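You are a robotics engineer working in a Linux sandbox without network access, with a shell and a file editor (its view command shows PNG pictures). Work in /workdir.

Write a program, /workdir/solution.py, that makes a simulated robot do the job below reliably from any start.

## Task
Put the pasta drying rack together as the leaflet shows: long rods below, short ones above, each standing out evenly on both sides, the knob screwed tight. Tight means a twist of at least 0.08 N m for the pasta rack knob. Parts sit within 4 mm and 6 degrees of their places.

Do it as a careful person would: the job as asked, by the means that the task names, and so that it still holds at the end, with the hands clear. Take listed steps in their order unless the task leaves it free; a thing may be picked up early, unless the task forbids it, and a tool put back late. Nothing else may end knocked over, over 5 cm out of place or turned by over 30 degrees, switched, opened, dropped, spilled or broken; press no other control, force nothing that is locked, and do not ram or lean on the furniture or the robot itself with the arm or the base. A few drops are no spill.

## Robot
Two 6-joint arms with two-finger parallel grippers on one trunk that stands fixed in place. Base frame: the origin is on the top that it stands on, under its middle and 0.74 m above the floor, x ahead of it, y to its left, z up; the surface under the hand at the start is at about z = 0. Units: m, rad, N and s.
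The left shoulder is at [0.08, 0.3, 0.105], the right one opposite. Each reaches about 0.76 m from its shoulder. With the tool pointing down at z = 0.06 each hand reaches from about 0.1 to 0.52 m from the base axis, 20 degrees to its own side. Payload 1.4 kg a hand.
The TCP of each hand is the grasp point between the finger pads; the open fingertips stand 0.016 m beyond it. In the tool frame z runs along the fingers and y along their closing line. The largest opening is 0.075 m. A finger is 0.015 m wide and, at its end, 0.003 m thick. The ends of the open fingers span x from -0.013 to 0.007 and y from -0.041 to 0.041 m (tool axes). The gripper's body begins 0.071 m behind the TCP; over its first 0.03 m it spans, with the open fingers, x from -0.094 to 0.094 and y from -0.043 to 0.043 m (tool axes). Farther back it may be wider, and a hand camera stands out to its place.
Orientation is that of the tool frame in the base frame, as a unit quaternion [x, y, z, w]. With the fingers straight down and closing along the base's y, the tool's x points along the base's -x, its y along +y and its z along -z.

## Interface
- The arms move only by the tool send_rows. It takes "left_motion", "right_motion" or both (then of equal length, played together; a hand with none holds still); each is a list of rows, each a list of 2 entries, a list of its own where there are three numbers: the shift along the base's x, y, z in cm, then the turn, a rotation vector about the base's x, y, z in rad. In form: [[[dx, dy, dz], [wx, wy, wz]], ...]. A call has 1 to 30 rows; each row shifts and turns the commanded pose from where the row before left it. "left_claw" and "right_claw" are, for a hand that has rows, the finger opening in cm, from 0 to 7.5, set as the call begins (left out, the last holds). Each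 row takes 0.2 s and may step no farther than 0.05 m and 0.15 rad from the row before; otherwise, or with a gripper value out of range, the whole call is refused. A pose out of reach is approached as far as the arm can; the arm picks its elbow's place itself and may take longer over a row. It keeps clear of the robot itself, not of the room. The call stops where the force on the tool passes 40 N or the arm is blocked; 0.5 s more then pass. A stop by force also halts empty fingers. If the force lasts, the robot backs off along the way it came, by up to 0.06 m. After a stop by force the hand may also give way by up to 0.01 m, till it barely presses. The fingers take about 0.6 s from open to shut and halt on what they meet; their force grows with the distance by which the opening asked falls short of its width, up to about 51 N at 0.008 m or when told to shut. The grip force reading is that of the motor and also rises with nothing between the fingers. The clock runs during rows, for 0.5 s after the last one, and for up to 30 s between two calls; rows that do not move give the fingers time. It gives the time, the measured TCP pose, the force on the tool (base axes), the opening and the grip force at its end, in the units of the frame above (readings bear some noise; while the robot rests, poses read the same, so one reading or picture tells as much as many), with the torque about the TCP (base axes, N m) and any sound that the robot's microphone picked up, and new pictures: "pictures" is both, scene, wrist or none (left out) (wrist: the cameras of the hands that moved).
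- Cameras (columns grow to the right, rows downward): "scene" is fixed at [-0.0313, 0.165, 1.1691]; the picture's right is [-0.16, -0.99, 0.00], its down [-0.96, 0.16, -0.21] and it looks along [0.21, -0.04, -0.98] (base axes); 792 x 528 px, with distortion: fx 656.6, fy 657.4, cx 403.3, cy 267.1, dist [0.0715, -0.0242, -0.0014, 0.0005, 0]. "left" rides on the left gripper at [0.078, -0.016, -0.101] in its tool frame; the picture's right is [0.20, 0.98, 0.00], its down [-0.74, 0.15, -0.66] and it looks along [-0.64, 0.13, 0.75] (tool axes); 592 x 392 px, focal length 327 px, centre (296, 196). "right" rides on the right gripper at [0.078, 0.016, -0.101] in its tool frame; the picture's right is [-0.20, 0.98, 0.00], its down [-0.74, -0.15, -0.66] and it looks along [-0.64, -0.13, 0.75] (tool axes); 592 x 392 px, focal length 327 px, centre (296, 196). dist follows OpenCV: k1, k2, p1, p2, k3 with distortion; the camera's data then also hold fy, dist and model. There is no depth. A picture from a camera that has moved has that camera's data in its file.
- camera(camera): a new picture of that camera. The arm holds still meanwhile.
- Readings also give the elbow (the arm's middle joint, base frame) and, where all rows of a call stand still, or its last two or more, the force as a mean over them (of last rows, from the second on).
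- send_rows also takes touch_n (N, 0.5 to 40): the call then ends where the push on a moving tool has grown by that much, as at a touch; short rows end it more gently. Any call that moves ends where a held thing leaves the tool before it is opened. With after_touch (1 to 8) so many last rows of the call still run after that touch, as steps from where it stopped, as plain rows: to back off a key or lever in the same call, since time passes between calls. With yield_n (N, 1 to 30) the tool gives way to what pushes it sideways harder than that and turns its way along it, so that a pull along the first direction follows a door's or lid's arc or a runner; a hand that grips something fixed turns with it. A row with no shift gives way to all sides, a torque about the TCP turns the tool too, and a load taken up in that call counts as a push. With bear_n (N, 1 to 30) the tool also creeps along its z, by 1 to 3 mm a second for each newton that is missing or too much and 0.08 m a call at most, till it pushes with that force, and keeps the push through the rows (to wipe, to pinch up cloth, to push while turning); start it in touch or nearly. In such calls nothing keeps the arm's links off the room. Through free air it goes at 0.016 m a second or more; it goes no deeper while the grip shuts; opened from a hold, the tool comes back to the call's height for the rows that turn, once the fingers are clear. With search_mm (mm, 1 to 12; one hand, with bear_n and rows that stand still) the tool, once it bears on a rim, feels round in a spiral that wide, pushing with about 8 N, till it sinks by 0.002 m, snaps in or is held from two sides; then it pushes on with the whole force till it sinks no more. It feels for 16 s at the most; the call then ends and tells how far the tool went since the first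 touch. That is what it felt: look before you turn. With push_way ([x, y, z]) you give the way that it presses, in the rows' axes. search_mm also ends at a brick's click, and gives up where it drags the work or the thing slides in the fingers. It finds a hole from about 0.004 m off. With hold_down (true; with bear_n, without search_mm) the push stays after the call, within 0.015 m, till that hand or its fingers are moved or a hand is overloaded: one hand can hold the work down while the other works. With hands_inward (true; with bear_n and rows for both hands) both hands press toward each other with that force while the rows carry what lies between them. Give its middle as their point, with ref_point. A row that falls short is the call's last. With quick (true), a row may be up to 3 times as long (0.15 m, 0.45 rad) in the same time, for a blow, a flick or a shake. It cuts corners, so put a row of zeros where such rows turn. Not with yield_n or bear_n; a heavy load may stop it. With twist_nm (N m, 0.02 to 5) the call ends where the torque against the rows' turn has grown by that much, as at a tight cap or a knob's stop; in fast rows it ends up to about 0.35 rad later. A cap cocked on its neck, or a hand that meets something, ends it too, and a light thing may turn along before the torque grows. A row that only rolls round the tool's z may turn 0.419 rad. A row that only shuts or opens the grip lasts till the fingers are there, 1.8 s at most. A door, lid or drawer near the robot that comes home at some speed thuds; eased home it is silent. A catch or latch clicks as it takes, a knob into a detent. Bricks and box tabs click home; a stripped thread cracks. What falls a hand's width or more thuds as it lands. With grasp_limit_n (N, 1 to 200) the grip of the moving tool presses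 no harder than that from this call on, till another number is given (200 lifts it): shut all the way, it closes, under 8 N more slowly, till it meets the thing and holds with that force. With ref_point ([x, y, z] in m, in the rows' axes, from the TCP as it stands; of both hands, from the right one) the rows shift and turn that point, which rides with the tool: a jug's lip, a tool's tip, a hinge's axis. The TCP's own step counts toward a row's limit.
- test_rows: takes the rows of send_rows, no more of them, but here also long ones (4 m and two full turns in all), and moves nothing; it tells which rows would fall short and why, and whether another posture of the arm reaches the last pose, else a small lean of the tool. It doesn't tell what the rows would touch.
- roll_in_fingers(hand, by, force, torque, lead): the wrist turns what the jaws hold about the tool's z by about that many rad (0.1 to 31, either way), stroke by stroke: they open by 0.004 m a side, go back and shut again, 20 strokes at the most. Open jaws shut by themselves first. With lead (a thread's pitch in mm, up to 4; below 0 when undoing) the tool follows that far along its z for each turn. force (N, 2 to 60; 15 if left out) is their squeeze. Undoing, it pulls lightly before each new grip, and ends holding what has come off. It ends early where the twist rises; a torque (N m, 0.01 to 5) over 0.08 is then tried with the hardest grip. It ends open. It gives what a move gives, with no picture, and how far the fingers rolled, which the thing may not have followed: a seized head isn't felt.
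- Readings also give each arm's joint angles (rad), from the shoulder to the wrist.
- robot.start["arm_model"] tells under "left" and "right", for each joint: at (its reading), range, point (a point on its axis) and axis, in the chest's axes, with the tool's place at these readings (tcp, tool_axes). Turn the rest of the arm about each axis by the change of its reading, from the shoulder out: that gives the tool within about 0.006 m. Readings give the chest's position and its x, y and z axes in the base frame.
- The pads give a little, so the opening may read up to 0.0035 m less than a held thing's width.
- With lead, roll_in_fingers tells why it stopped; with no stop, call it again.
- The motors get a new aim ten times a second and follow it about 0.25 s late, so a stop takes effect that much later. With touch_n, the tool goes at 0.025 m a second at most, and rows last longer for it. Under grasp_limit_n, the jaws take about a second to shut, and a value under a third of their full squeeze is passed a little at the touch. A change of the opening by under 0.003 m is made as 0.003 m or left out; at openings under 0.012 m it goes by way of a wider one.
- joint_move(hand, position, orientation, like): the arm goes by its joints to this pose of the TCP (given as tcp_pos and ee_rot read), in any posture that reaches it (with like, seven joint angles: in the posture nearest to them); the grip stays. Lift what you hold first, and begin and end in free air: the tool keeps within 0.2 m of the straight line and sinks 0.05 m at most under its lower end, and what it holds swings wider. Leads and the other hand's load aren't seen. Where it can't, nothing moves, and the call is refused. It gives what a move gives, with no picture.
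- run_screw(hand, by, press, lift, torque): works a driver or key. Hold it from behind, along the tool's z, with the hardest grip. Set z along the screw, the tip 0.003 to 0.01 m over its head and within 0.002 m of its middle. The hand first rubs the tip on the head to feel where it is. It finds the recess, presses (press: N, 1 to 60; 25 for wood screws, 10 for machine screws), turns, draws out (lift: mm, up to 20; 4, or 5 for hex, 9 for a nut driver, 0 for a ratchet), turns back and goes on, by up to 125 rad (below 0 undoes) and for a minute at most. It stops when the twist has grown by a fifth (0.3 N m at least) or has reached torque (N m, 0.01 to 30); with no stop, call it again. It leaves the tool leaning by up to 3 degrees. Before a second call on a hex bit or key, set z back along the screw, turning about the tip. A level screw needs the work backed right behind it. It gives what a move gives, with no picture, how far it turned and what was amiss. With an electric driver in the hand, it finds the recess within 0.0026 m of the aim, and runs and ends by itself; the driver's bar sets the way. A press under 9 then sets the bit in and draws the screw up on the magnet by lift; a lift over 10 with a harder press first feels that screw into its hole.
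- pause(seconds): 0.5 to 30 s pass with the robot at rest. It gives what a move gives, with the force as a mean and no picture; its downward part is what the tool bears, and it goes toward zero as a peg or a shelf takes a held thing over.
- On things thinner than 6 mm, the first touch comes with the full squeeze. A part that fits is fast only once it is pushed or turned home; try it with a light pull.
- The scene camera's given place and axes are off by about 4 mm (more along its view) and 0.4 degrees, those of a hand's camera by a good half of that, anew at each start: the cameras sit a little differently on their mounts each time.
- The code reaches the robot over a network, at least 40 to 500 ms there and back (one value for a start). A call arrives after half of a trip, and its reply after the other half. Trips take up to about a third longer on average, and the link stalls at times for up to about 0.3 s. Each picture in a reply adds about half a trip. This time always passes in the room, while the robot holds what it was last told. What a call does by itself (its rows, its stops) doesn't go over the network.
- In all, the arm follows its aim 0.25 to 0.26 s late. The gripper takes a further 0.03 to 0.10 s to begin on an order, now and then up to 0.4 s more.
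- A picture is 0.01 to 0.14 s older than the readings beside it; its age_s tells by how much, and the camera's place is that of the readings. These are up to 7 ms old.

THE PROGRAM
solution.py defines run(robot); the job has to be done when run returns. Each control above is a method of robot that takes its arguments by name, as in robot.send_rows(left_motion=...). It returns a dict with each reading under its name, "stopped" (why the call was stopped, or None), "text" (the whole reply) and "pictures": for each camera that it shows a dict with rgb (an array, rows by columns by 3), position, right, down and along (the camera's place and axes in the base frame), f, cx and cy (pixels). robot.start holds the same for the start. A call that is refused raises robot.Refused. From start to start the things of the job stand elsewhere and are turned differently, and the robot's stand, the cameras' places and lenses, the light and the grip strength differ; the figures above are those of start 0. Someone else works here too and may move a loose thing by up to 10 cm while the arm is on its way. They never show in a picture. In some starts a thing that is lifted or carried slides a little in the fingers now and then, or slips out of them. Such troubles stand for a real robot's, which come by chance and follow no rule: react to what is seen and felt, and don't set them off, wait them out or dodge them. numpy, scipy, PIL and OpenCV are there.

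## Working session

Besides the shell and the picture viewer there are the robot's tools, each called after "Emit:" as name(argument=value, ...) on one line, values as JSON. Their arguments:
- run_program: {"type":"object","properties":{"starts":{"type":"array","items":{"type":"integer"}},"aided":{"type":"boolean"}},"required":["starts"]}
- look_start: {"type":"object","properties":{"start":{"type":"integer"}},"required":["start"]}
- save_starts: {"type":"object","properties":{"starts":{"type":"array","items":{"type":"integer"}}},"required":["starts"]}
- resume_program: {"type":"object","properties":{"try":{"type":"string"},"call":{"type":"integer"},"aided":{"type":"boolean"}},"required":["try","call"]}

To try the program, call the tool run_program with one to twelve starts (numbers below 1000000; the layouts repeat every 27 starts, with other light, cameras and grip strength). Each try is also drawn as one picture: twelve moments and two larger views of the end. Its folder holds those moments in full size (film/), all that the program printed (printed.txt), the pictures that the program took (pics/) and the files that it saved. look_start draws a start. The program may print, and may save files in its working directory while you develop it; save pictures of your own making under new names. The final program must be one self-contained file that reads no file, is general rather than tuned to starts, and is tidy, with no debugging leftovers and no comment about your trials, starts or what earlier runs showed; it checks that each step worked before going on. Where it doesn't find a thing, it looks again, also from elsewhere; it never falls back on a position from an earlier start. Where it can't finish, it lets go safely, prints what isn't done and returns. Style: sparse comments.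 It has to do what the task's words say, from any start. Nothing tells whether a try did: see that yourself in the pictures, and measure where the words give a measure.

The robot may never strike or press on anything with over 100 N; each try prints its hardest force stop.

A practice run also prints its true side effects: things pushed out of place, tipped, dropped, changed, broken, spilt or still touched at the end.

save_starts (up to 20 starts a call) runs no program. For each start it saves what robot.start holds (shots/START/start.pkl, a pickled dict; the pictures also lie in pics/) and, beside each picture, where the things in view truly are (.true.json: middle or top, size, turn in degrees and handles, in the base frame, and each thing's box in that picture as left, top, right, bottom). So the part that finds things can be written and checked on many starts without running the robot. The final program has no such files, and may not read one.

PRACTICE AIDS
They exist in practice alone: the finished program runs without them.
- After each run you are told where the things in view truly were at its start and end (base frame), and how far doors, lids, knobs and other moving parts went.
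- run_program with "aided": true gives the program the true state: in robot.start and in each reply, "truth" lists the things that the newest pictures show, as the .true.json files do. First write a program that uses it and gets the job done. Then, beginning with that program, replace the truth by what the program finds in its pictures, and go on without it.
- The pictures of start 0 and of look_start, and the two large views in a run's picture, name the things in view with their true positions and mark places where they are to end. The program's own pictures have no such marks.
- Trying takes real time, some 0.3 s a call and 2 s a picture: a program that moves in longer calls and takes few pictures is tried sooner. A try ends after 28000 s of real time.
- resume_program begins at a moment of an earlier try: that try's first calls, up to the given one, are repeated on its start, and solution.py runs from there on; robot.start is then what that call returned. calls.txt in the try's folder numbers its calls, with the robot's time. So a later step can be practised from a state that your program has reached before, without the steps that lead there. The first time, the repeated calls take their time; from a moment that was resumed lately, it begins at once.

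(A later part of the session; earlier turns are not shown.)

Emit:
run_program(starts=[4,5,6,9,10,11,13,15,16,17,18,19], aided=true)

```text
start 4: the program ran to its end; ended at 2057 s after 672 calls; force stops 0; side effects: none; picture: runs/029_start4/film.png
truly, at the start (base frame, m): pasta rack foot middle [0.22, 0.058, 0.015], turned -101.0 degrees; pasta rack post middle [0.43, -0.195, 0.017], turned -147.0 degrees; long drying rod middle [0.202, 0.328, 0.018], turned -81.0 degrees; long drying rod middle [0.247, 0.335, 0.018], turned -81.0 degrees; long drying rod middle [0.292, 0.343, 0.018], turned -81.0 degrees; long drying rod middle [0.338, 0.35, 0.018], turned -81.0 degrees; short drying rod middle [0.186, -0.231, 0.018], turned -81.0 degrees; short drying rod middle [0.231, -0.223, 0.018], turned -81.0 degrees; short drying rod middle [0.276, -0.216, 0.018], turned -81.0 degrees; pasta rack knob middle [0.255, -0.398, 0.016], turned 63.0 degrees; long rod rest middle [0.27, 0.339, 0.009], turned -81.0 degrees; pasta rack leaflet middle [0.579, 0.241, 0.133], turned -84.0 degrees; short rod rest middle [0.231, -0.223, 0.009], turned -81.0 degrees
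truly, at the end (base frame, m): pasta rack foot middle [0.177, 0.142, 0.015], turned 80.0 degrees; pasta rack post middle [0.446, 0.004, 0.038], turned -83.0 degrees; long drying rod middle [0.488, -0.048, 0.13], turned -69.0 degrees; long drying rod middle [0.455, 0.04, 0.141], turned -111.0 degrees; long drying rod middle [0.415, 0.056, 0.069], turned -91.0 degrees; long drying rod middle [0.386, 0.01, 0.043], turned -82.0 degrees; short drying rod middle [0.331, 0.307, 0.006], turned 17.0 degrees; short drying rod middle [0.521, 0.059, 0.051], turned -91.0 degrees; short drying rod middle [0.501, -0.037, 0.044], turned -81.0 degrees; pasta rack knob middle [0.581, 0.015, 0.02], turned 94.0 degrees; short rod rest middle [0.201, -0.19, 0.009], turned -72.0 degrees; long rod rest middle [0.282, 0.448, 0.009], turned -61.0 degrees; pasta rack leaflet middle [0.604, 0.262, 0.133], turned -82.0 degrees
the long rod is not in its place; trying again
the long rod cannot be seen at its place; trying again
it is not clear how the long rod lies; trying again
Not done (it is not clear how the long rod lies): the last check of the rods.

start 5: the program ran to its end; ended at 2213 s after 736 calls; force stops 0; side effects: none; picture: runs/029_start5/film.png
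truly, at the start (base frame, m): pasta rack foot middle [0.246, -0.085, 0.015], turned -124.0 degrees; pasta rack post middle [0.465, -0.353, 0.017], turned -127.0 degrees; long drying rod middle [0.162, 0.197, 0.018], turned -78.0 degrees; long drying rod middle [0.207, 0.207, 0.018], turned -78.0 degrees; long drying rod middle [0.252, 0.216, 0.018], turned -78.0 degrees; long drying rod middle [0.298, 0.225, 0.018], turned -78.0 degrees; short drying rod middle [0.257, -0.363, 0.018], turned -66.0 degrees; short drying rod middle [0.299, -0.344, 0.018], turned -66.0 degrees; short drying rod middle [0.341, -0.326, 0.018], turned -66.0 degrees; pasta rack knob middle [0.352, -0.49, 0.016], turned 134.0 degrees; short rod rest middle [0.299, -0.344, 0.009], turned -66.0 degrees; pasta rack leaflet middle [0.558, 0.167, 0.133], turned -105.0 degrees; long rod rest middle [0.23, 0.211, 0.009], turned -78.0 degrees
truly, at the end (base frame, m): pasta rack foot middle [0.257, -0.087, 0.015], turned 143.0 degrees; pasta rack post middle [0.257, -0.087, 0.144], turned -37.0 degrees; long drying rod middle [0.257, -0.088, 0.139], turned -127.0 degrees; long drying rod middle [0.259, -0.086, 0.112], turned -172.0 degrees; long drying rod middle [0.258, -0.087, 0.085], turned -38.0 degrees; long drying rod middle [0.257, -0.085, 0.166], turned -82.0 degrees; short drying rod middle [0.256, -0.089, 0.247], turned -127.0 degrees; short drying rod middle [0.257, -0.087, 0.22], turned -172.0 degrees; short drying rod middle [0.258, -0.088, 0.193], turned 143.0 degrees; pasta rack knob middle [0.257, -0.087, 0.281], turned 38.0 degrees; short rod rest middle [0.3, -0.344, 0.009], turned -67.0 degrees; long rod rest middle [0.23, 0.211, 0.009], turned -78.0 degrees; pasta rack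 leaflet middle [0.558, 0.167, 0.133], turned -105.0 degrees
the right arm stopped: out of reach; trying again
the short rod was 3 mm off its place; trying again
the long rod was 3 mm off its place; trying again
the short rod was 3 mm off its place; trying again

start 6: the program ran to its end; ended at 1007 s after 375 calls; force stops 0; side effects: rack rod is still touched; picture: runs/029_start6/film.png
truly, at the start (base frame, m): pasta rack foot middle [0.191, 0.043, 0.015], turned -59.0 degrees; pasta rack post middle [0.458, -0.225, 0.017], turned -139.0 degrees; long drying rod middle [0.213, 0.342, 0.018], turned -76.0 degrees; long drying rod middle [0.258, 0.353, 0.018], turned -76.0 degrees; long drying rod middle [0.302, 0.364, 0.018], turned -76.0 degrees; long drying rod middle [0.347, 0.375, 0.018], turned -76.0 degrees; short drying rod middle [0.253, -0.223, 0.018], turned -124.0 degrees; short drying rod middle [0.291, -0.249, 0.018], turned -124.0 degrees; short drying rod middle [0.329, -0.275, 0.018], turned -124.0 degrees; pasta rack knob middle [0.356, -0.495, 0.016], turned 121.0 degrees; short rod rest middle [0.291, -0.249, 0.009], turned -124.0 degrees; long rod rest middle [0.28, 0.359, 0.009], turned -76.0 degrees; pasta rack leaflet middle [0.598, 0.163, 0.133], turned -77.0 degrees
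truly, at the end (base frame, m): pasta rack foot middle [0.242, 0.204, 0.044], turned -50.0 degrees; pasta rack post middle [0.195, 0.226, 0.163], turned 130.0 degrees; long drying rod middle [0.187, 0.222, 0.125], turned -3.0 degrees; long drying rod middle [0.263, -0.02, 0.006], turned 17.0 degrees; long drying rod middle [0.178, 0.261, 0.083], turned 130.0 degrees; short drying rod middle [0.253, -0.223, 0.018], turned -124.0 degrees; short drying rod middle [0.291, -0.249, 0.018], turned -124.0 degrees; short drying rod middle [0.329, -0.275, 0.018], turned -124.0 degrees; pasta rack knob middle [0.356, -0.495, 0.016], turned 121.0 degrees; long rod rest middle [0.279, 0.367, 0.009], turned -65.0 degrees; short rod rest middle [0.291, -0.249, 0.009], turned -124.0 degrees; pasta rack leaflet middle [0.598, 0.163, 0.133], turned -77.0 degrees
the left arm stopped: stopped in row 9 (left hand): the held thing left the tool; the commanded pose is now the measured one; trying again
the long rod cannot be found; trying again
the foot is not where it was seen; trying again
Not done (it is not clear how the long rod sits in the fingers): rod 4, rod 5, rod 6, rod 7, the knob, the last check of the rods.

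start 9: the program ran to its end; ended at 1935 s after 709 calls; force stops 0; side effects: none; picture: runs/029_start9/film.png
truly, at the start (base frame, m): pasta rack foot middle [0.246, 0.059, 0.015], turned -95.0 degrees; pasta rack post middle [0.443, -0.197, 0.017], turned -115.0 degrees; long drying rod middle [0.237, 0.359, 0.018], turned -81.0 degrees; long drying rod middle [0.283, 0.367, 0.018], turned -81.0 degrees; long drying rod middle [0.328, 0.374, 0.018], turned -81.0 degrees; long drying rod middle [0.373, 0.381, 0.018], turned -81.0 degrees; short drying rod middle [0.248, -0.195, 0.018], turned -87.0 degrees; short drying rod middle [0.294, -0.192, 0.018], turned -87.0 degrees; short drying rod middle [0.34, -0.189, 0.018], turned -87.0 degrees; pasta rack knob middle [0.181, -0.183, 0.016], turned 107.0 degrees; long rod rest middle [0.305, 0.37, 0.009], turned -81.0 degrees; short rod rest middle [0.294, -0.192, 0.009], turned -87.0 degrees; pasta rack leaflet middle [0.584, 0.183, 0.133], turned -93.0 degrees
truly, at the end (base frame, m): pasta rack foot middle [0.26, 0.05, 0.015], turned 142.0 degrees; pasta rack post middle [0.26, 0.05, 0.144], turned -39.0 degrees; long drying rod middle [0.26, 0.05, 0.112], turned 8.0 degrees; long drying rod middle [0.26, 0.05, 0.139], turned -128.0 degrees; long drying rod middle [0.26, 0.05, 0.166], turned -83.0 degrees; long drying rod middle [0.26, 0.05, 0.085], turned -37.0 degrees; short drying rod middle [0.259, 0.049, 0.247], turned 51.0 degrees; short drying rod middle [0.259, 0.05, 0.22], turned -172.0 degrees; short drying rod middle [0.261, 0.049, 0.193], turned 142.0 degrees; pasta rack knob middle [0.26, 0.05, 0.281], turned -77.0 degrees; long rod rest middle [0.305, 0.37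, 0.009], turned -81.0 degrees; short rod rest middle [0.294, -0.192, 0.009], turned -87.0 degrees; pasta rack leaflet middle [0.584, 0.183, 0.133], turned -93.0 degrees
the rack is not where it was seen; trying again
the short rod was 2 mm off its place; trying again
the short rod was 2 mm off its place; trying again
the short rod was 2 mm off its place; trying again
the short rod is not where it was seen; trying again
the short rod is not where it was seen; trying again
the short rod is not where it was seen; trying again
Not done (the short rod is not where it was seen): the last check of the rods.

start 10: the program ran to its end; ended at 2232 s after 759 calls; force stops 1, the hardest at 40 N; side effects: none; picture: runs/029_start10/film.png
truly, at the start (base frame, m): pasta rack foot middle [0.313, 0.05, 0.015], turned -72.0 degrees; pasta rack post middle [0.424, -0.307, 0.017], turned -139.0 degrees; long drying rod middle [0.213, 0.364, 0.018], turned -101.0 degrees; long drying rod middle [0.259, 0.355, 0.018], turned -101.0 degrees; long drying rod middle [0.304, 0.347, 0.018], turned -101.0 degrees; long drying rod middle [0.349, 0.338, 0.018], turned -101.0 degrees; short drying rod middle [0.197, -0.232, 0.018], turned -99.0 degrees; short drying rod middle [0.243, -0.239, 0.018], turned -99.0 degrees; short drying rod middle [0.288, -0.247, 0.018], turned -99.0 degrees; pasta rack knob middle [0.632, -0.253, 0.016], turned 106.0 degrees; long rod rest middle [0.281, 0.351, 0.009], turned -101.0 degrees; pasta rack leaflet middle [0.563, 0.217, 0.133], turned -88.0 degrees; short rod rest middle [0.243, -0.239, 0.009], turned -99.0 degrees
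truly, at the end (base frame, m): pasta rack foot middle [0.469, -0.559, 0.015], turned 70.0 degrees; pasta rack post middle [0.466, -0.561, 0.145], turned -110.0 degrees; long drying rod middle [0.418, -0.543, 0.137], turned -21.0 degrees; long drying rod middle [0.451, -0.524, 0.112], turned -66.0 degrees; long drying rod middle [0.468, -0.559, 0.085], turned -111.0 degrees; long drying rod middle [0.408, -0.586, 0.163], turned 23.0 degrees; short drying rod middle [0.375, -0.533, 0.243], turned 161.0 degrees; short drying rod middle [0.462, -0.56, 0.22], turned 114.0 degrees; short drying rod middle [0.462, -0.567, 0.193], turned -110.0 degrees; pasta rack knob middle [0.461, -0.563, 0.281], turned 155.0 degrees; long rod rest middle [0.281, 0.351, 0.009], turned -100.0 degrees; short rod rest middle [0.234, -0.235, 0.009], turned -104.0 degrees; pasta rack leaflet middle [0.563, 0.217, 0.133], turned -88.0 degrees
the left arm stopped: stopped in row 1 (left hand): the force on the tool passed its limit at 40 N (the readings are from after the stop); the commanded pose is now the measured one; trying again
the long rod was 3 mm off its place; trying again
the long rod is not in its place; trying again
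the long rod cannot be seen at its place; trying again
the foot cannot be found; trying again
Not done (the foot cannot be found): the last check of the rods.

start 11: the program ran to its end; ended at 1742 s after 639 calls; force stops 0; side effects: none; picture: runs/029_start11/film.png
truly, at the start (base frame, m): pasta rack foot middle [0.266, 0.092, 0.015], turned -171.0 degrees; pasta rack post middle [0.451, -0.063, 0.017], turned -139.0 degrees; long drying rod middle [0.227, 0.387, 0.018], turned -89.0 degrees; long drying rod middle [0.273, 0.388, 0.018], turned -89.0 degrees; long drying rod middle [0.319, 0.388, 0.018], turned -89.0 degrees; long drying rod middle [0.365, 0.389, 0.018], turned -89.0 degrees; short drying rod middle [0.214, -0.177, 0.018], turned -69.0 degrees; short drying rod middle [0.257, -0.161, 0.018], turned -69.0 degrees; short drying rod middle [0.299, -0.144, 0.018], turned -69.0 degrees; pasta rack knob middle [0.525, -0.029, 0.016], turned 13.0 degrees; long rod rest middle [0.296, 0.388, 0.009], turned -89.0 degrees; short rod rest middle [0.257, -0.161, 0.009], turned -69.0 degrees; pasta rack leaflet middle [0.646, 0.302, 0.133], turned -80.0 degrees
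truly, at the end (base frame, m): pasta rack foot middle [0.26, 0.102, 0.015], turned 40.0 degrees; pasta rack post middle [0.26, 0.102, 0.144], turned -141.0 degrees; long drying rod middle [0.259, 0.103, 0.166], turned -6.0 degrees; long drying rod middle [0.259, 0.103, 0.139], turned -51.0 degrees; long drying rod middle [0.26, 0.104, 0.112], turned -97.0 degrees; long drying rod middle [0.26, 0.103, 0.085], turned 39.0 degrees; short drying rod middle [0.26, 0.102, 0.247], turned 129.0 degrees; short drying rod middle [0.26, 0.103, 0.22], turned -96.0 degrees; short drying rod middle [0.26, 0.103, 0.193], turned -141.0 degrees; pasta rack knob middle [0.26, 0.102, 0.281], turned -45.0 degrees; long rod rest middle [0.297, 0.388, 0.009], turned -89.0 degrees; short rod rest middle [0.257, -0.161, 0.009], turned -69.0 degrees; pasta rack leaflet middle [0.646, 0.302, 0.133], turned -80.0 degrees
the short rod was 2 mm off its place; trying again

start 13: the program ran to its end; ended at 1471 s after 546 calls; force stops 0; side effects: none; picture: runs/029_start13/film.png
truly, at the start (base frame, m): pasta rack foot middle [0.263, -0.021, 0.015], turned 178.0 degrees; pasta rack post middle [0.442, -0.306, 0.017], turned -119.0 degrees; long drying rod middle [0.281, 0.291, 0.018], turned -80.0 degrees; long drying rod middle [0.326, 0.299, 0.018], turned -80.0 degrees; long drying rod middle [0.371, 0.307, 0.018], turned -80.0 degrees; long drying rod middle [0.416, 0.315, 0.018], turned -80.0 degrees; short drying rod middle [0.213, -0.241, 0.018], turned -100.0 degrees; short drying rod middle [0.259, -0.249, 0.018], turned -100.0 degrees; short drying rod middle [0.304, -0.257, 0.018], turned -100.0 degrees; pasta rack knob middle [0.46, -0.133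, 0.016], turned 100.0 degrees; long rod rest middle [0.348, 0.303, 0.009], turned -80.0 degrees; short rod rest middle [0.259, -0.249, 0.009], turned -100.0 degrees; pasta rack leaflet middle [0.597, 0.386, 0.133], turned -99.0 degrees
truly, at the end (base frame, m): pasta rack foot middle [0.266, -0.014, 0.015], turned -11.0 degrees; pasta rack post middle [0.266, -0.014, 0.144], turned 168.0 degrees; long drying rod middle [0.265, -0.011, 0.166], turned 122.0 degrees; long drying rod middle [0.266, -0.013, 0.139], turned 78.0 degrees; long drying rod middle [0.265, -0.014, 0.112], turned 35.0 degrees; long drying rod middle [0.266, -0.014, 0.085], turned -13.0 degrees; short drying rod middle [0.266, -0.014, 0.247], turned 80.0 degrees; short drying rod middle [0.267, -0.013, 0.22], turned -148.0 degrees; short drying rod middle [0.266, -0.014, 0.193], turned 168.0 degrees; pasta rack knob middle [0.266, -0.014, 0.281], turned -64.0 degrees; long rod rest middle [0.348, 0.303, 0.009], turned -80.0 degrees; short rod rest middle [0.258, -0.249, 0.009], turned -100.0 degrees; pasta rack leaflet middle [0.597, 0.386, 0.133], turned -99.0 degrees
the long rod is not in its place; trying again
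no hand can bring the long rod to its place; trying again
no hand can bring the long rod to its place; trying again
Not done (no hand can bring the long rod to its place): the last check of the rods.

start 15: the program ran to its end; ended at 1748 s after 627 calls; force stops 0; side effects: none; picture: runs/029_start15/film.png
truly, at the start (base frame, m): pasta rack foot middle [0.389, -0.037, 0.015], turned -101.0 degrees; pasta rack post middle [0.47, -0.329, 0.017], turned -149.0 degrees; long drying rod middle [0.305, 0.292, 0.018], turned -107.0 degrees; long drying rod middle [0.349, 0.279, 0.018], turned -107.0 degrees; long drying rod middle [0.393, 0.265, 0.018], turned -107.0 degrees; long drying rod middle [0.437, 0.252, 0.018], turned -107.0 degrees; short drying rod middle [0.155, -0.16, 0.018], turned -94.0 degrees; short drying rod middle [0.201, -0.164, 0.018], turned -94.0 degrees; short drying rod middle [0.247, -0.167, 0.018], turned -94.0 degrees; pasta rack knob middle [0.342, -0.566, 0.016], turned -57.0 degrees; long rod rest middle [0.371, 0.272, 0.009], turned -107.0 degrees; short rod rest middle [0.201, -0.164, 0.009], turned -94.0 degrees; pasta rack leaflet middle [0.679, 0.205, 0.133], turned -90.0 degrees
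truly, at the end (base frame, m): pasta rack foot middle [0.399, -0.038, 0.015], turned -130.0 degrees; pasta rack post middle [0.399, -0.038, 0.144], turned 50.0 degrees; long drying rod middle [0.399, -0.037, 0.085], turned 49.0 degrees; long drying rod middle [0.399, -0.039, 0.112], turned 94.0 degrees; long drying rod middle [0.4, -0.038, 0.166], turned -175.0 degrees; long drying rod middle [0.4, -0.039, 0.139], turned -41.0 degrees; short drying rod middle [0.4, -0.037, 0.193], turned -130.0 degrees; short drying rod middle [0.399, -0.038, 0.247], turned 140.0 degrees; short drying rod middle [0.399, -0.038, 0.22], turned -86.0 degrees; pasta rack knob middle [0.399, -0.038, 0.281], turned 103.0 degrees; short rod rest middle [0.2, -0.164, 0.009], turned -94.0 degrees; long rod rest middle [0.371, 0.272, 0.009], turned -107.0 degrees
the long rod was 3 mm off its place; trying again
the short rod was 4 mm off its place; trying again

start 16: the program ran to its end; ended at 2102 s after 699 calls; force stops 0; side effects: none; picture: runs/029_start16/film.png
truly, at the start (base frame, m): pasta rack foot middle [0.275, 0.041, 0.015], turned 4.0 degrees; pasta rack post middle [0.49, -0.118, 0.017], turned -157.0 degrees; long drying rod middle [0.209, 0.357, 0.018], turned -81.0 degrees; long drying rod middle [0.255, 0.364, 0.018], turned -81.0 degrees; long drying rod middle [0.3, 0.371, 0.018], turned -81.0 degrees; long drying rod middle [0.346, 0.378, 0.018], turned -81.0 degrees; short drying rod middle [0.248, -0.256, 0.018], turned -64.0 degrees; short drying rod middle [0.29, -0.236, 0.018], turned -64.0 degrees; short drying rod middle [0.331, -0.216, 0.018], turned -64.0 degrees; pasta rack knob middle [0.516, -0.314, 0.016], turned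 148.0 degrees; short rod rest middle [0.29, -0.236, 0.009], turned -64.0 degrees; long rod rest middle [0.278, 0.368, 0.009], turned -81.0 degrees; pasta rack leaflet middle [0.617, 0.322, 0.133], turned -107.0 degrees
truly, at the end (base frame, m): pasta rack foot middle [0.285, 0.061, 0.015], turned 10.0 degrees; pasta rack post middle [0.557, -0.009, 0.03], turned 174.0 degrees; long drying rod middle [0.435, 0.434, 0.006], turned -101.0 degrees; long drying rod middle [0.634, -0.027, 0.054], turned 3.0 degrees; long drying rod middle [0.485, -0.015, 0.058], turned -171.0 degrees; long drying rod middle [0.599, 0.042, 0.136], turned 172.0 degrees; short drying rod middle [0.32, 0.08, 0.036], turned -179.0 degrees; short drying rod middle [0.562, -0.249, 0.006], turned -86.0 degrees; short rod rest middle [0.29, -0.236, 0.009], turned -64.0 degrees; long rod rest middle [0.307, 0.455, 0.009], turned -88.0 degrees; pasta rack leaflet middle [0.617, 0.323, 0.133], turned -107.0 degrees
the long rod is not in its place; trying again
the long rod cannot be seen at its place; trying again
the long rod cannot be seen at its place; trying again
Not done (no hand can bring the long rod to its place): the last check of the rods.

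start 17: the program ran to its end; ended at 1703 s after 595 calls; force stops 0; side effects: none; picture: runs/029_start17/film.png
truly, at the start (base frame, m): pasta rack foot middle [0.288, -0.056, 0.015], turned -45.0 degrees; pasta rack post middle [0.447, -0.357, 0.017], turned -130.0 degrees; long drying rod middle [0.224, 0.299, 0.018], turned -104.0 degrees; long drying rod middle [0.269, 0.287, 0.018], turned -104.0 degrees; long drying rod middle [0.313, 0.276, 0.018], turned -104.0 degrees; long drying rod middle [0.358, 0.264, 0.018], turned -104.0 degrees; short drying rod middle [0.207, -0.395, 0.018], turned -66.0 degrees; short drying rod middle [0.249, -0.376, 0.018], turned -66.0 degrees; short drying rod middle [0.291, -0.357, 0.018], turned -66.0 degrees; pasta rack knob middle [0.572, -0.392, 0.016], turned 141.0 degrees; long rod rest middle [0.291, 0.281, 0.009], turned -104.0 degrees; pasta rack leaflet middle [0.55, 0.186, 0.133], turned -95.0 degrees; short rod rest middle [0.249, -0.376, 0.009], turned -66.0 degrees
truly, at the end (base frame, m): pasta rack foot middle [0.286, -0.112, 0.015], turned -58.0 degrees; pasta rack post middle [0.286, -0.112, 0.144], turned -59.0 degrees; long drying rod middle [0.286, -0.112, 0.112], turned -16.0 degrees; long drying rod middle [0.285, -0.115, 0.166], turned 77.0 degrees; long drying rod middle [0.283, -0.114, 0.139], turned 32.0 degrees; long drying rod middle [0.286, -0.113, 0.085], turned 120.0 degrees; short drying rod middle [0.283, -0.113, 0.247], turned -150.0 degrees; short drying rod middle [0.283, -0.111, 0.22], turned 164.0 degrees; short drying rod middle [0.286, -0.112, 0.193], turned -61.0 degrees; pasta rack knob middle [0.286, -0.112, 0.281], turned 52.0 degrees;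 short rod rest middle [0.25, -0.376, 0.009], turned -66.0 degrees; long rod rest middle [0.29, 0.282, 0.009], turned -104.0 degrees; pasta rack leaflet middle [0.55, 0.186, 0.133], turned -95.0 degrees
the long rod is not in its place; trying again
no hand can bring the long rod to its place; trying again
no hand can bring the long rod to its place; trying again
Not done (no hand can bring the long rod to its place): the last check of the rods.

start 18: the program ran to its end; ended at 1880 s after 647 calls; force stops 0; side effects: none; picture: runs/029_start18/film.png
truly, at the start (base frame, m): pasta rack foot middle [0.331, 0.035, 0.015], turned 97.0 degrees; pasta rack post middle [0.459, -0.254, 0.017], turned -122.0 degrees; long drying rod middle [0.224, 0.35, 0.018], turned -77.0 degrees; long drying rod middle [0.269, 0.36, 0.018], turned -77.0 degrees; long drying rod middle [0.314, 0.37, 0.018], turned -77.0 degrees; long drying rod middle [0.359, 0.38, 0.018], turned -77.0 degrees; short drying rod middle [0.17, -0.214, 0.018], turned -82.0 degrees; short drying rod middle [0.216, -0.208, 0.018], turned -82.0 degrees; short drying rod middle [0.261, -0.201, 0.018], turned -82.0 degrees; pasta rack knob middle [0.367, -0.374, 0.016], turned 88.0 degrees; long rod rest middle [0.291, 0.365, 0.009], turned -77.0 degrees; pasta rack leaflet middle [0.626, 0.293, 0.133], turned -74.0 degrees; short rod rest middle [0.216, -0.208, 0.009], turned -82.0 degrees
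truly, at the end (base frame, m): pasta rack foot middle [0.344, 0.04, 0.015], turned -36.0 degrees; pasta rack post middle [0.344, 0.04, 0.144], turned -37.0 degrees; long drying rod middle [0.343, 0.042, 0.166], turned 100.0 degrees; long drying rod middle [0.343, 0.04, 0.139], turned 54.0 degrees; long drying rod middle [0.344, 0.04, 0.112], turned 10.0 degrees; long drying rod middle [0.344, 0.04, 0.085], turned -35.0 degrees; short drying rod middle [0.341, 0.042, 0.193], turned -36.0 degrees; short drying rod middle [0.341, 0.039, 0.22], turned -172.0 degrees; short drying rod middle [0.342, 0.038, 0.247], turned -127.0 degrees; pasta rack knob middle [0.344, 0.04, 0.281], turned -90.0 degrees; long rod rest middle [0.291, 0.365, 0.009], turned -77.0 degrees; short rod rest middle [0.216, -0.208, 0.009], turned -82.0 degrees; pasta rack leaflet middle [0.626, 0.293, 0.133], turned -74.0 degrees
the long rod was 2 mm off its place; trying again
the long rod was 2 mm off its place; trying again
the long rod was 2 mm off its place; trying again
Not done (the long rod was 3 mm off its place): the last check of the rods.

start 19: the program ran to its end; ended at 1846 s after 630 calls; force stops 0; side effects: none; picture: runs/029_start19/film.png
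truly, at the start (base frame, m): pasta rack foot middle [0.377, 0.041, 0.015], turned 31.0 degrees; pasta rack post middle [0.54, -0.226, 0.017], turned -114.0 degrees; long drying rod middle [0.19, 0.378, 0.018], turned -104.0 degrees; long drying rod middle [0.235, 0.367, 0.018], turned -104.0 degrees; long drying rod middle [0.279, 0.356, 0.018], turned -104.0 degrees; long drying rod middle [0.324, 0.345, 0.018], turned -104.0 degrees; short drying rod middle [0.341, -0.267, 0.018], turned -109.0 degrees; short drying rod middle [0.385, -0.282, 0.018], turned -109.0 degrees; short drying rod middle [0.428, -0.297, 0.018], turned -109.0 degrees; pasta rack knob middle [0.305, -0.406, 0.016], turned -7.0 degrees; short rod rest middle [0.385, -0.282, 0.009], turned -109.0 degrees; long rod rest middle [0.257, 0.361, 0.009], turned -104.0 degrees; pasta rack leaflet middle [0.645, 0.184, 0.133], turned -100.0 degrees
truly, at the end (base frame, m): pasta rack foot middle [0.396, 0.039, 0.015], turned 92.0 degrees; pasta rack post middle [0.396, 0.039, 0.144], turned 91.0 degrees; long drying rod middle [0.396, 0.04, 0.166], turned -135.0 degrees; long drying rod middle [0.395, 0.04, 0.112], turned 135.0 degrees; long drying rod middle [0.396, 0.039, 0.139], turned 180.0 degrees; long drying rod middle [0.396, 0.039, 0.085], turned -90.0 degrees; short drying rod middle [0.396, 0.039, 0.22], turned -45.0 degrees; short drying rod middle [0.395, 0.039, 0.247], turned 0.0 degrees; short drying rod middle [0.396, 0.041, 0.193], turned -90.0 degrees; pasta rack knob middle [0.396, 0.039, 0.281], turned -71.0 degrees; long rod rest middle [0.257, 0.361, 0.009], turned -104.0 degrees; short rod rest middle [0.384, -0.281, 0.009], turned -109.0 degrees
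the rack is not where it was seen; trying again
the short rod was 5 mm off its place; trying again
```

```bash
cd /workdir; cat dev/sb.sh; dev/sb.sh 029 | cut -c1-190
```

```text
#!/bin/bash
for d in runs/$1_*; do echo "${d#runs/$1_start}: $(grep -h "SETBACK" $d/log.txt | grep -v "off its place" | sed 's/SETBACK the //; s/ @ attempt\// @/; s/stopped: stopped in row [0-9]* ([a-z]* hand)//; s/; the commanded pose is now the measured one//; s/ [0-9]*s\]/]/; s/\/drive\/send//' | cut -c1-130 | tr '\n' ' ')"; done
10: [475] left arm : the force on the tool passed its limit at 40 N (the readings are from after the stop) @ fetch/lift/take/set_jaws/ [668] long rod is not in its place @ even_rods/attempt/
11: 
13: [519] long rod is not in its place @ even_rods/attempt/attempt/fit_rod/measure  [528] SETBACK no hand can bring the long rod to its place @ even_rods/attempt/attempt/fit_rod/thread_rod/f
15: 
16: [598] long rod is not in its place @ even_rods/attempt/attempt/fit_rod/measure  [626] long rod cannot be seen at its place @attempt/fit_rod/thread_rod/present  [674] long rod cannot be s
17: [569] long rod is not in its place @ even_rods/attempt/attempt/fit_rod/measure  [577] SETBACK no hand can bring the long rod to its place @ even_rods/attempt/attempt/fit_rod/thread_rod/f
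18: [21] right arm stopped: out of reach @ study_rack/look_at/move/travel  
19: [525] rack is not where it was seen @ run/run/attempt/attempt/fit_knob/tighten  
4: [560] long rod is not in its place @ even_rods/attempt/attempt/fit_rod/measure  [608] long rod cannot be seen at its place @attempt/fit_rod/thread_rod/present  [638] SETBACK it is not cle
5: [110] right arm stopped: out of reach @ park/<genexpr>/travel  
6: [256] left arm : the held thing left the tool @ lift/glide/follow  [288] long rod cannot be found @ fit_rod/thread_rod/locate/search/find  [331] foot is not where it was seen @attempt/fit
9: [579] rack is not where it was seen @ run/run/attempt/attempt/fit_knob/tighten  [683] short rod is not where it was seen @fit_rod/correct/guide/take  [691] short rod is not where it was s
```

```bash
cd /workdir && for s in 4 10 13 16 17; do echo "== $s"; grep -n -B14 -m1 "is not in its place" runs/029_start$s/log.txt | grep -v TRUTH | awk '{k=$4; sub(/\..*/,"",k); if(k!=p) print; p=k}' | sed 's/long rod/L/g; s/short rod/S/g; s/ d[0-9.]*//g' | cut -c1-260; done; cat dev/show.py dev/t39.py
```

```text
== 4
856-[556 1523s]    fit 167.6 left surprise 26 foot n40 0.95/0.00 | post n102 0.84/0.00 | L n118 0.51/0.39 | L n68 0.87/1.00 | L n54 0.76/0.00 | L n66 0.97/0.58 | S n70 0.94/0.94 | S n65 0.85/0.68 | S n26 1.00/0.83
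857-[558 1532s]    fit 168.1 right surprise 4 foot n83 1.00/0.00 | post n122 0.98/0.00
864-[560 1540s]    fit 169.1 left surprise 2 foot n71 0.89/0.00 | post n107 0.92/0.00
870:[560 1540s] SETBACK the L is not in its place @ even_rods/attempt/attempt/fit_rod/measure 
== 10
1410-[665 1882s]   !! {'stops so far': '1, the hardest at 40 N'}
1411-[666 1882s]    fit 205.1 right surprise 2 foot n49 1.00/0.00 | post n144 1.00/0.00
1417-[667 1888s]   !! {'stops so far': '1, the hardest at 40 N'}
1418-[668 1888s]    fit 206.1 left surprise 2 foot n11 0.71/0.00 | post n135 0.92/0.00
1424:[668 1888s] SETBACK the L is not in its place @ even_rods/attempt/attempt/fit_rod/measure 
== 13
868-[517 1323s]    fit 162.10 right surprise 11 foot n83 0.99/0.00 | post n72 0.84/0.00 | L n81 0.99/1.00 | L n63 0.98/0.50 | L n60 0.87/0.95 | S n23 1.00/0.17
869-[519 1328s]    fit 163.1 left surprise 1 foot n49 1.00/0.00 | post n142 0.89/0.00
882:[519 1328s] SETBACK the L is not in its place @ even_rods/attempt/attempt/fit_rod/measure 
== 16
1020-[594 1580s]    fit 187.6 left surprise 11 foot n42 0.93/0.00 | post n79 0.94/0.00 | L n74 0.99/0.83 | L n88 0.42/0.28 | L n82 0.78/0.52 | L n98 0.78/0.68 | S n93 0.83/0.83 | S n102 0.96/0.56 | S n79 0.89/0.44 | knob n36 0.97/0.00
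1023-[596 1587s]    fit 188.1 right surprise 6 foot n38 0.92/0.00 | post n152 0.99/0.00
1028-[598 1594s]    fit 189.1 left surprise 5 foot n39 1.00/0.00 | post n152 0.96/0.00
1034:[598 1594s] SETBACK the L is not in its place @ even_rods/attempt/attempt/fit_rod/measure 
== 17
958-[567 1528s]    fit 177.7 right surprise 14 foot n22 1.00/0.00 | post n53 0.85/0.00 | L n67 0.99/0.97 | L n92 0.98/0.94 | S n102 0.87/0.87 | S n122 0.78/0.32 | S n123 0.87/0.54 | knob n46 0.80/0.00
960-[569 1535s]    fit 178.1 left surprise 3 foot n51 0.94/0.00 | post n151 1.00/0.00
972:[569 1535s] SETBACK the L is not in its place @ even_rods/attempt/attempt/fit_rod/measure 
import sys,cv2,numpy as np
# show.py run cols scale ids...
run,cols,sc=sys.argv[1],int(sys.argv[2]),float(sys.argv[3]); ims=[]
for i in sys.argv[4:]:
    r=run
    if ':' in i: r,i=i.split(':'); r=run+r
    a=i.split('.'); im=cv2.imread(f'runs/{r}/dbg/{int(a[0]):03d}'+('_'+a[1] if len(a)>1 and a[1]!='1' else '')+'.jpg')
    im=cv2.resize(im,(int(592*sc),int(392*sc)),interpolation=cv2.INTER_AREA); cv2.putText(im,r[4:]+' '+i,(4,16),0,0.5,(0,255,255),1); ims.append(im)
while len(ims)%cols: ims.append(np.zeros_like(ims[0]))
cv2.imwrite('dev/v.png',np.vstack([np.hstack(ims[i:i+cols]) for i in range(0,len(ims),cols)]))
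exec(open('/workdir/dev/lib.py').read())
ims=[]
for a in sys.argv[2:]:
    r,i=a.split(':'); b,v,o=moment(f'runs/{sys.argv[1]}_start{r}',int(i)); b.post.shape=Post()
    held=[x.held for x in b.arms if x.held]; P={t:t.pose for t in held+b.rack}
    t0=time.time(); seen=b.track(v,*held,*b.rack)
    print(a,round(time.time()-t0,1),[(t.name,round(m.share(),2),round(m.ends(),2),round(gap(P[t],t.pose)[0]*1e3,1)) for t,m in seen.items()])
    ims.append(overlay(v,list(seen.values()),1))
grid(ims,2)
```

```bash
cd /workdir && python dev/t39.py 029 4:167 4:168 4:169 13:161 13:162 13:163 | sed 's/np.float64//g; s/long rod/L/g; s/short rod/S/g' | tr -d "'()" 
```

```text
4:167 1.6 [foot, 0.95, 0.95, 0.1, post, 0.84, 0.84, 0.1, L, 0.52, 0.39, 0.2, L, 0.87, 1.0, 0.2, L, 0.76, 0.0, 0.2, L, 0.97, 0.58, 0.2, S, 0.93, 0.89, 0.2, S, 0.85, 0.68, 0.2, S, 1.0, 0.83, 0.2]
4:168 2.1 [foot, 0.65, 0.65, 0.5, post, 0.98, 0.98, 0.5, L, 0.81, 0.76, 0.6, L, 0.53, 0.33, 0.5, L, 0.9, 0.61, 0.5, L, 0.98, 1.0, 0.5, S, 0.92, 0.91, 0.5, S, 0.98, 0.92, 0.5, S, 0.97, 1.0, 0.5, knob, 1.0, 1.0, 0.5]
4:169 1.6 [foot, 0.81, 0.81, 0.2, post, 0.93, 0.93, 0.2, L, 0.62, 0.6, 0.2, L, 0.86, 0.81, 0.2, L, 0.94, 0.69, 0.2, L, 0.96, 0.95, 0.2, S, 1.0, 0.5, 0.2, S, 1.0, 1.0, 0.2, S, 0.9, 0.93, 0.2]
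13:161 4.9 [foot, 1.0, 1.0, 0.0, post, 0.88, 0.88, 0.0, L, 0.98, 0.79, 0.1, L, 0.91, 0.67, 0.0, L, 0.67, 0.17, 0.0, S, 0.87, 0.0, 0.0, S, 0.87, 0.54, 0.0, knob, 0.79, 0.79, 0.1]
13:162 2.2 [foot, 0.99, 0.99, 0.1, post, 0.84, 0.84, 0.1, L, 1.0, 1.0, 0.1, L, 0.98, 0.5, 0.1, L, 0.82, 0.4, 0.1, S, 1.0, 0.17, 0.1]
13:163 4.6 [foot, 1.0, 1.0, 0.2, post, 0.88, 0.88, 0.2, L, 0.92, 0.83, 0.2, L, 0.96, 1.0, 0.2, L, 0.65, 0.44, 0.2, S, 0.94, 0.4, 0.2, S, 0.99, 0.08, 0.2, S, 0.56, 0.59, 0.2, knob, 0.88, 0.88, 0.2]
```

View /workdir/dev/v.png

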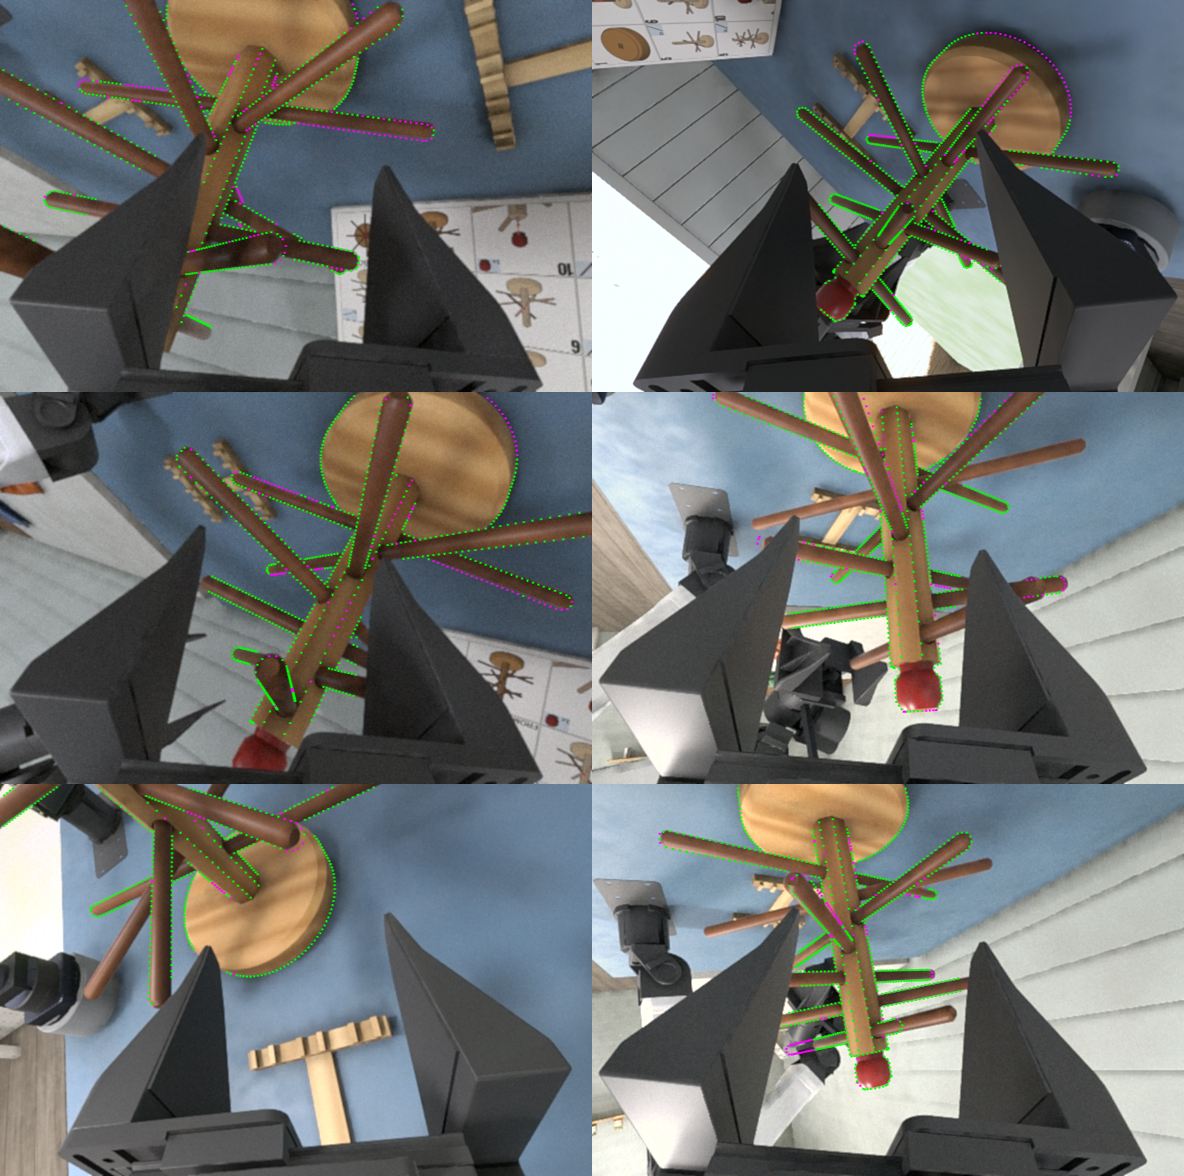

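```bash
cd /workdir && grep -v " fit [0-9]" runs/029_start18/log.txt | tail -n 52 | sed 's/ y-\?[0-9]* t[0-9]*//g' | cut -c1-230 | grep -v "release\|park\|recover\|measure long"
```

```text
[449 1276s] glance done True progress [7.  0.7] doubt [0.8  0.81 0.27]
[450 1284s] leave progress [7.6 1.5] doubt [0.94 0.98 0.62]
[452 1289s] measure knob
[456 1301s] measure done [  0.   -0.  240.6   0.    0.2   0.1] foot [338.7  42.1  -0.1  -0.1  -0.1 160.3]
      TRUTH foot(339,43,15) post(339,43,144) lrod(339,44,166) lrod(340,43,139) lrod(340,43,112) lrod(340,43,85) srod(339,43,193) srod(338,42,220) srod(339,41,247) knob(339,43,287)
[570 1646s] CHECKPOINT fit_knob
[574 1657s] measure done [-0.7 -0.1 54.3 -1.3 90.   0.5] foot [341.6  39.6  -0.1  -0.1  -0.1 143.4]
      TRUTH foot(344,40,15) post(344,40,144) lrod(343,42,166) lrod(343,39,139) lrod(344,40,112) lrod(344,40,85) srod(341,42,193) srod(341,39,220) srod(342,38,247) knob(344,40,281)
[574 1657s] CHECKPOINT fit_rod0b
[581 1681s] measure done [ 0.9  1.1 81.5  0.8 98.  69.2] foot [342.2  39.6  -0.1  -0.1  -0.1 143.4]
      TRUTH foot(344,40,15) post(344,40,144) lrod(343,42,166) lrod(343,39,139) lrod(344,40,112) lrod(344,40,85) srod(341,42,193) srod(341,39,220) srod(342,38,247) knob(344,40,281)
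[581 1681s] CHECKPOINT fit_rod1b
[585 1698s] measure done [  0.2   2.  108.5 -42.  100.7 100.7] foot [341.6  39.6  -0.1  -0.1  -0.1 143.9]
      TRUTH foot(344,40,15) post(344,40,144) lrod(343,42,166) lrod(343,39,139) lrod(344,40,112) lrod(344,40,85) srod(341,42,193) srod(341,39,220) srod(342,38,247) knob(344,40,281)
[585 1698s] guide long rod left 0.69 hold [  -2.6    0.  -113.9   92.7    0.   154.3] by [-0.  0. -2.  0.  0.  0.]
[596 1731s] SETBACK the long rod was 2 mm off its place @ attempt/even_rods/attempt/attempt/fit_rod/correct 
      TRUTH foot(344,40,15) post(344,40,144) lrod(343,42,166) lrod(342,39,139) lrod(344,40,112) lrod(344,40,85) srod(341,42,193) srod(341,39,220) srod(342,38,247) knob(344,40,281)
[602 1747s] measure done [  0.2   2.4 108.6 -42.5 100.3 100.3] foot [341.   40.   -0.1  -0.1  -0.1 144.1]
      TRUTH foot(344,40,15) post(344,40,144) lrod(343,42,166) lrod(342,39,139) lrod(344,40,112) lrod(344,40,85) srod(341,42,193) srod(341,39,220) srod(342,38,247) knob(344,40,281)
[602 1747s] guide long rod left 0.70 hold [  -2.6    0.  -113.9   92.7    0.   154.3] by [ 0.   0.  -2.4  0.   0.   0. ]
[613 1777s] SETBACK the long rod was 2 mm off its place @ attempt/even_rods/attempt/attempt/fit_rod/correct 
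      TRUTH foot(344,40,15) post(344,40,144) lrod(343,42,166) lrod(342,39,139) lrod(344,40,112) lrod(344,40,85) srod(341,42,193) srod(341,39,220) srod(342,38,247) knob(344,40,281)
[617 1790s] measure done [  0.2   2.  108.6 -42.6 100.2 100.2] foot [342.   39.7  -0.1  -0.   -0.1 143.9]
      TRUTH foot(344,40,15) post(344,40,144) lrod(343,42,166) lrod(342,39,139) lrod(344,40,112) lrod(344,40,85) srod(341,42,193) srod(341,39,220) srod(342,38,247) knob(344,40,281)
[617 1790s] guide long rod left 0.70 hold [  -2.6    0.  -113.9   92.7    0.   154.3] by [ 0. -0. -2.  0.  0.  0.]
[628 1820s] SETBACK the long rod was 2 mm off its place @ attempt/even_rods/attempt/attempt/fit_rod/correct 
      TRUTH foot(344,40,15) post(344,40,144) lrod(343,42,166) lrod(342,39,139) lrod(344,40,112) lrod(344,40,85) srod(341,42,193) srod(341,39,220) srod(342,38,247) knob(344,40,281)
[634 1837s] measure done [  0.2   3.3 108.6 -43.1  99.8  99.8] foot [341.   40.   -0.1  -0.   -0.1 144.3]
      TRUTH foot(344,40,15) post(344,40,144) lrod(343,42,166) lrod(342,39,139) lrod(344,40,112) lrod(344,40,85) srod(341,42,193) srod(341,39,220) srod(342,38,247) knob(344,40,281)
[634 1837s] guide long rod left 0.70 hold [  -2.6    0.  -113.9   92.7    0.   154.3] by [ 0.   0.  -3.3  0.   0.   0. ]
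[645 1869s] SETBACK the long rod was 3 mm off its place @ attempt/even_rods/attempt/attempt/fit_rod/correct 
      TRUTH foot(344,40,15) post(344,40,144) lrod(343,42,166) lrod(343,40,139) lrod(344,40,112) lrod(344,40,85) srod(341,42,193) srod(341,39,220) srod(342,38,247) knob(344,40,281)
[647 1879s] CHECKPOINT stand_clear
```

```bash
cd /workdir && for d in runs/029_*; do echo "${d#runs/029_}: $(grep -h "guide .*rod\|measure done" $d/log.txt | awk '/guide/{print prev; print; g=1; next} {if(g) print; g=0; prev=$0}' | sed 's/foot.*//; s/hold.*by//; s/measure done//; s/  */ /g' | cut -c1-70| tr '\n' '\n')"; done
```

```text
start10: [645 1822s] [ 2.3 2.4 81.7 101.3 26.6 -90.4] 
[645 1822s] guide long rod right 0.45 [ 0. 0. -3.3 0. 0. 0. ]
[662 1870s] [-0.1 0. 81.7 -0.1 97.9 69.1] 
start11: [591 1586s] [ 0. -2.1 216.4 -30. 110.2 110.2] 
[591 1586s] guide short rod right 0.83 [ 0. -0. -2.1 0. 0. 0. ]
[606 1621s] [ 0. 0.5 216.4 41.8 100.7 -100.7] 
start13: 
start15: [544 1476s] [ 0.1 -2.8 108.7 42.2 100.8 -100.9] 
[544 1476s] guide long rod right 0.68 [ 0. 0. -2.8 0. 0. 0. ]
[560 1519s] [ 0.1 -1.7 108.8 85.1 35. -35.4] 
[574 1566s] [ -2.8 -2.9 189.7 -63.1 64.2 0.3] 
[574 1566s] guide short rod right 0.83 [0. 0. 4. 0. 0. 0.]
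[589 1606s] [ -0.5 -0.6 189.7 -63.1 64.2 0.3] 
start16: 
start17: 
start18: [585 1698s] [ 0.2 2. 108.5 -42. 100.7 100.7] 
[585 1698s] guide long rod left 0.69 [-0. 0. -2. 0. 0. 0.]
[602 1747s] [ 0.2 2.4 108.6 -42.5 100.3 100.3] 
[602 1747s] [ 0.2 2.4 108.6 -42.5 100.3 100.3] 
[602 1747s] guide long rod left 0.70 [ 0. 0. -2.4 0. 0. 0. ]
[617 1790s] [ 0.2 2. 108.6 -42.6 100.2 100.2] 
[617 1790s] [ 0.2 2. 108.6 -42.6 100.2 100.2] 
[617 1790s] guide long rod left 0.70 [ 0. -0. -2. 0. 0. 0.]
[634 1837s] [ 0.2 3.3 108.6 -43.1 99.8 99.8] 
[634 1837s] [ 0.2 3.3 108.6 -43.1 99.8 99.8] 
[634 1837s] guide long rod left 0.70 [ 0. 0. -3.3 0. 0. 0. ]
start19: [582 1688s] [ 0.1 -4.8 216.5 -84.8 35.6 35.2] 
[582 1688s] guide short rod right 0.81 [ 0. 0. -4.8 0. 0. 0. ]
[597 1731s] [ 0.1 1.3 216.5 87.8 23.4 -23.8] 
start4: 
start5: [362 1064s] [ -3.1 -0.2 162.8 -35.7 84.5 -34.6] 
[362 1064s] guide short rod right 0.77 [-0. 0. 3.1 0. 0. 0. ]
[376 1097s] [ -1.6 -0.2 162.6 -35.7 84.5 -34.9] 
[652 1914s] [ 0.4 2.9 108.6 87.9 22.4 -22.6] 
[652 1914s] guide long rod left 0.71 [0. 0. 2.9 0. 0. 0. ]
[666 1952s] [ 0.4 -0.7 108.6 81.3 45.4 -45.6] 
[675 1987s] [ -2.6 0.3 162.5 -100.6 -42.4 101. ] 
[675 1987s] guide short rod left 0.72 [0. 0. 2.6 0. 0. 0. ]
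[689 2033s] [ 0.4 0.3 162.5 -12.1 89.4 -11.4] 
start6: 
start9: [631 1707s] [ 1.7 1.4 189.5 -89.6 -90.2 127.3] 
[631 1707s] guide short rod left 0.71 [ 0. 0. -2.2 0. 0. 0. ]
[646 1752s] [ -1.3 -1.7 189.5 -63.5 63.8 0.3] 
[646 1752s] [ -1.3 -1.7 189.5 -63.5 63.8 0.3] 
[646 1752s] guide short rod right 0.72 [ 0. 0. -2.1 0. 0. 0. ]
[660 1786s] [ -1.4 -1.7 189.5 -89.7 -90.2 127.3] 
[660 1786s] [ -1.4 -1.7 189.5 -89.7 -90.2 127.3] 
[660 1786s] guide short rod right 0.71 [ 0. 0. -2.2 0. 0. 0. ]
[675 1823s] [ -0.5 -0.8 189.5 89.8 90.2 -127.3] 
[681 1840s] [ 0.1 -2.2 216.6 -52.6 90.7 91.1] 
[681 1840s] guide short rod left 0.84 [ 0. 0. -2.2 0. 0. 0. ]
[689 1866s] [ 0.1 -2.9 216.5 84.8 35.5 -34.9] 
[689 1866s] [ 0.1 -2.9 216.5 84.8 35.5 -34.9] 
[689 1866s] guide short rod left 0.84 [ 0. 0. -2.9 0. 0. 0. ]
[697 1892s] [ 0.1 -2.8 216.5 84.8 35.6 -35. ] 
[697 1892s] [ 0.1 -2.8 216.5 84.8 35.6 -35. ] 
[697 1892s] guide short rod left 0.84 [-0. 0. -2.8 0. 0. 0. ]
[705 1917s] [ 0.1 -2.6 216.5 84.8 35.6 -35. ] 
[705 1917s] [ 0.1 -2.6 216.5 84.8 35.6 -35. ] 
[705 1917s] guide short rod left 0.84 [-0. 0. -2.6 0. 0. 0. ]
```

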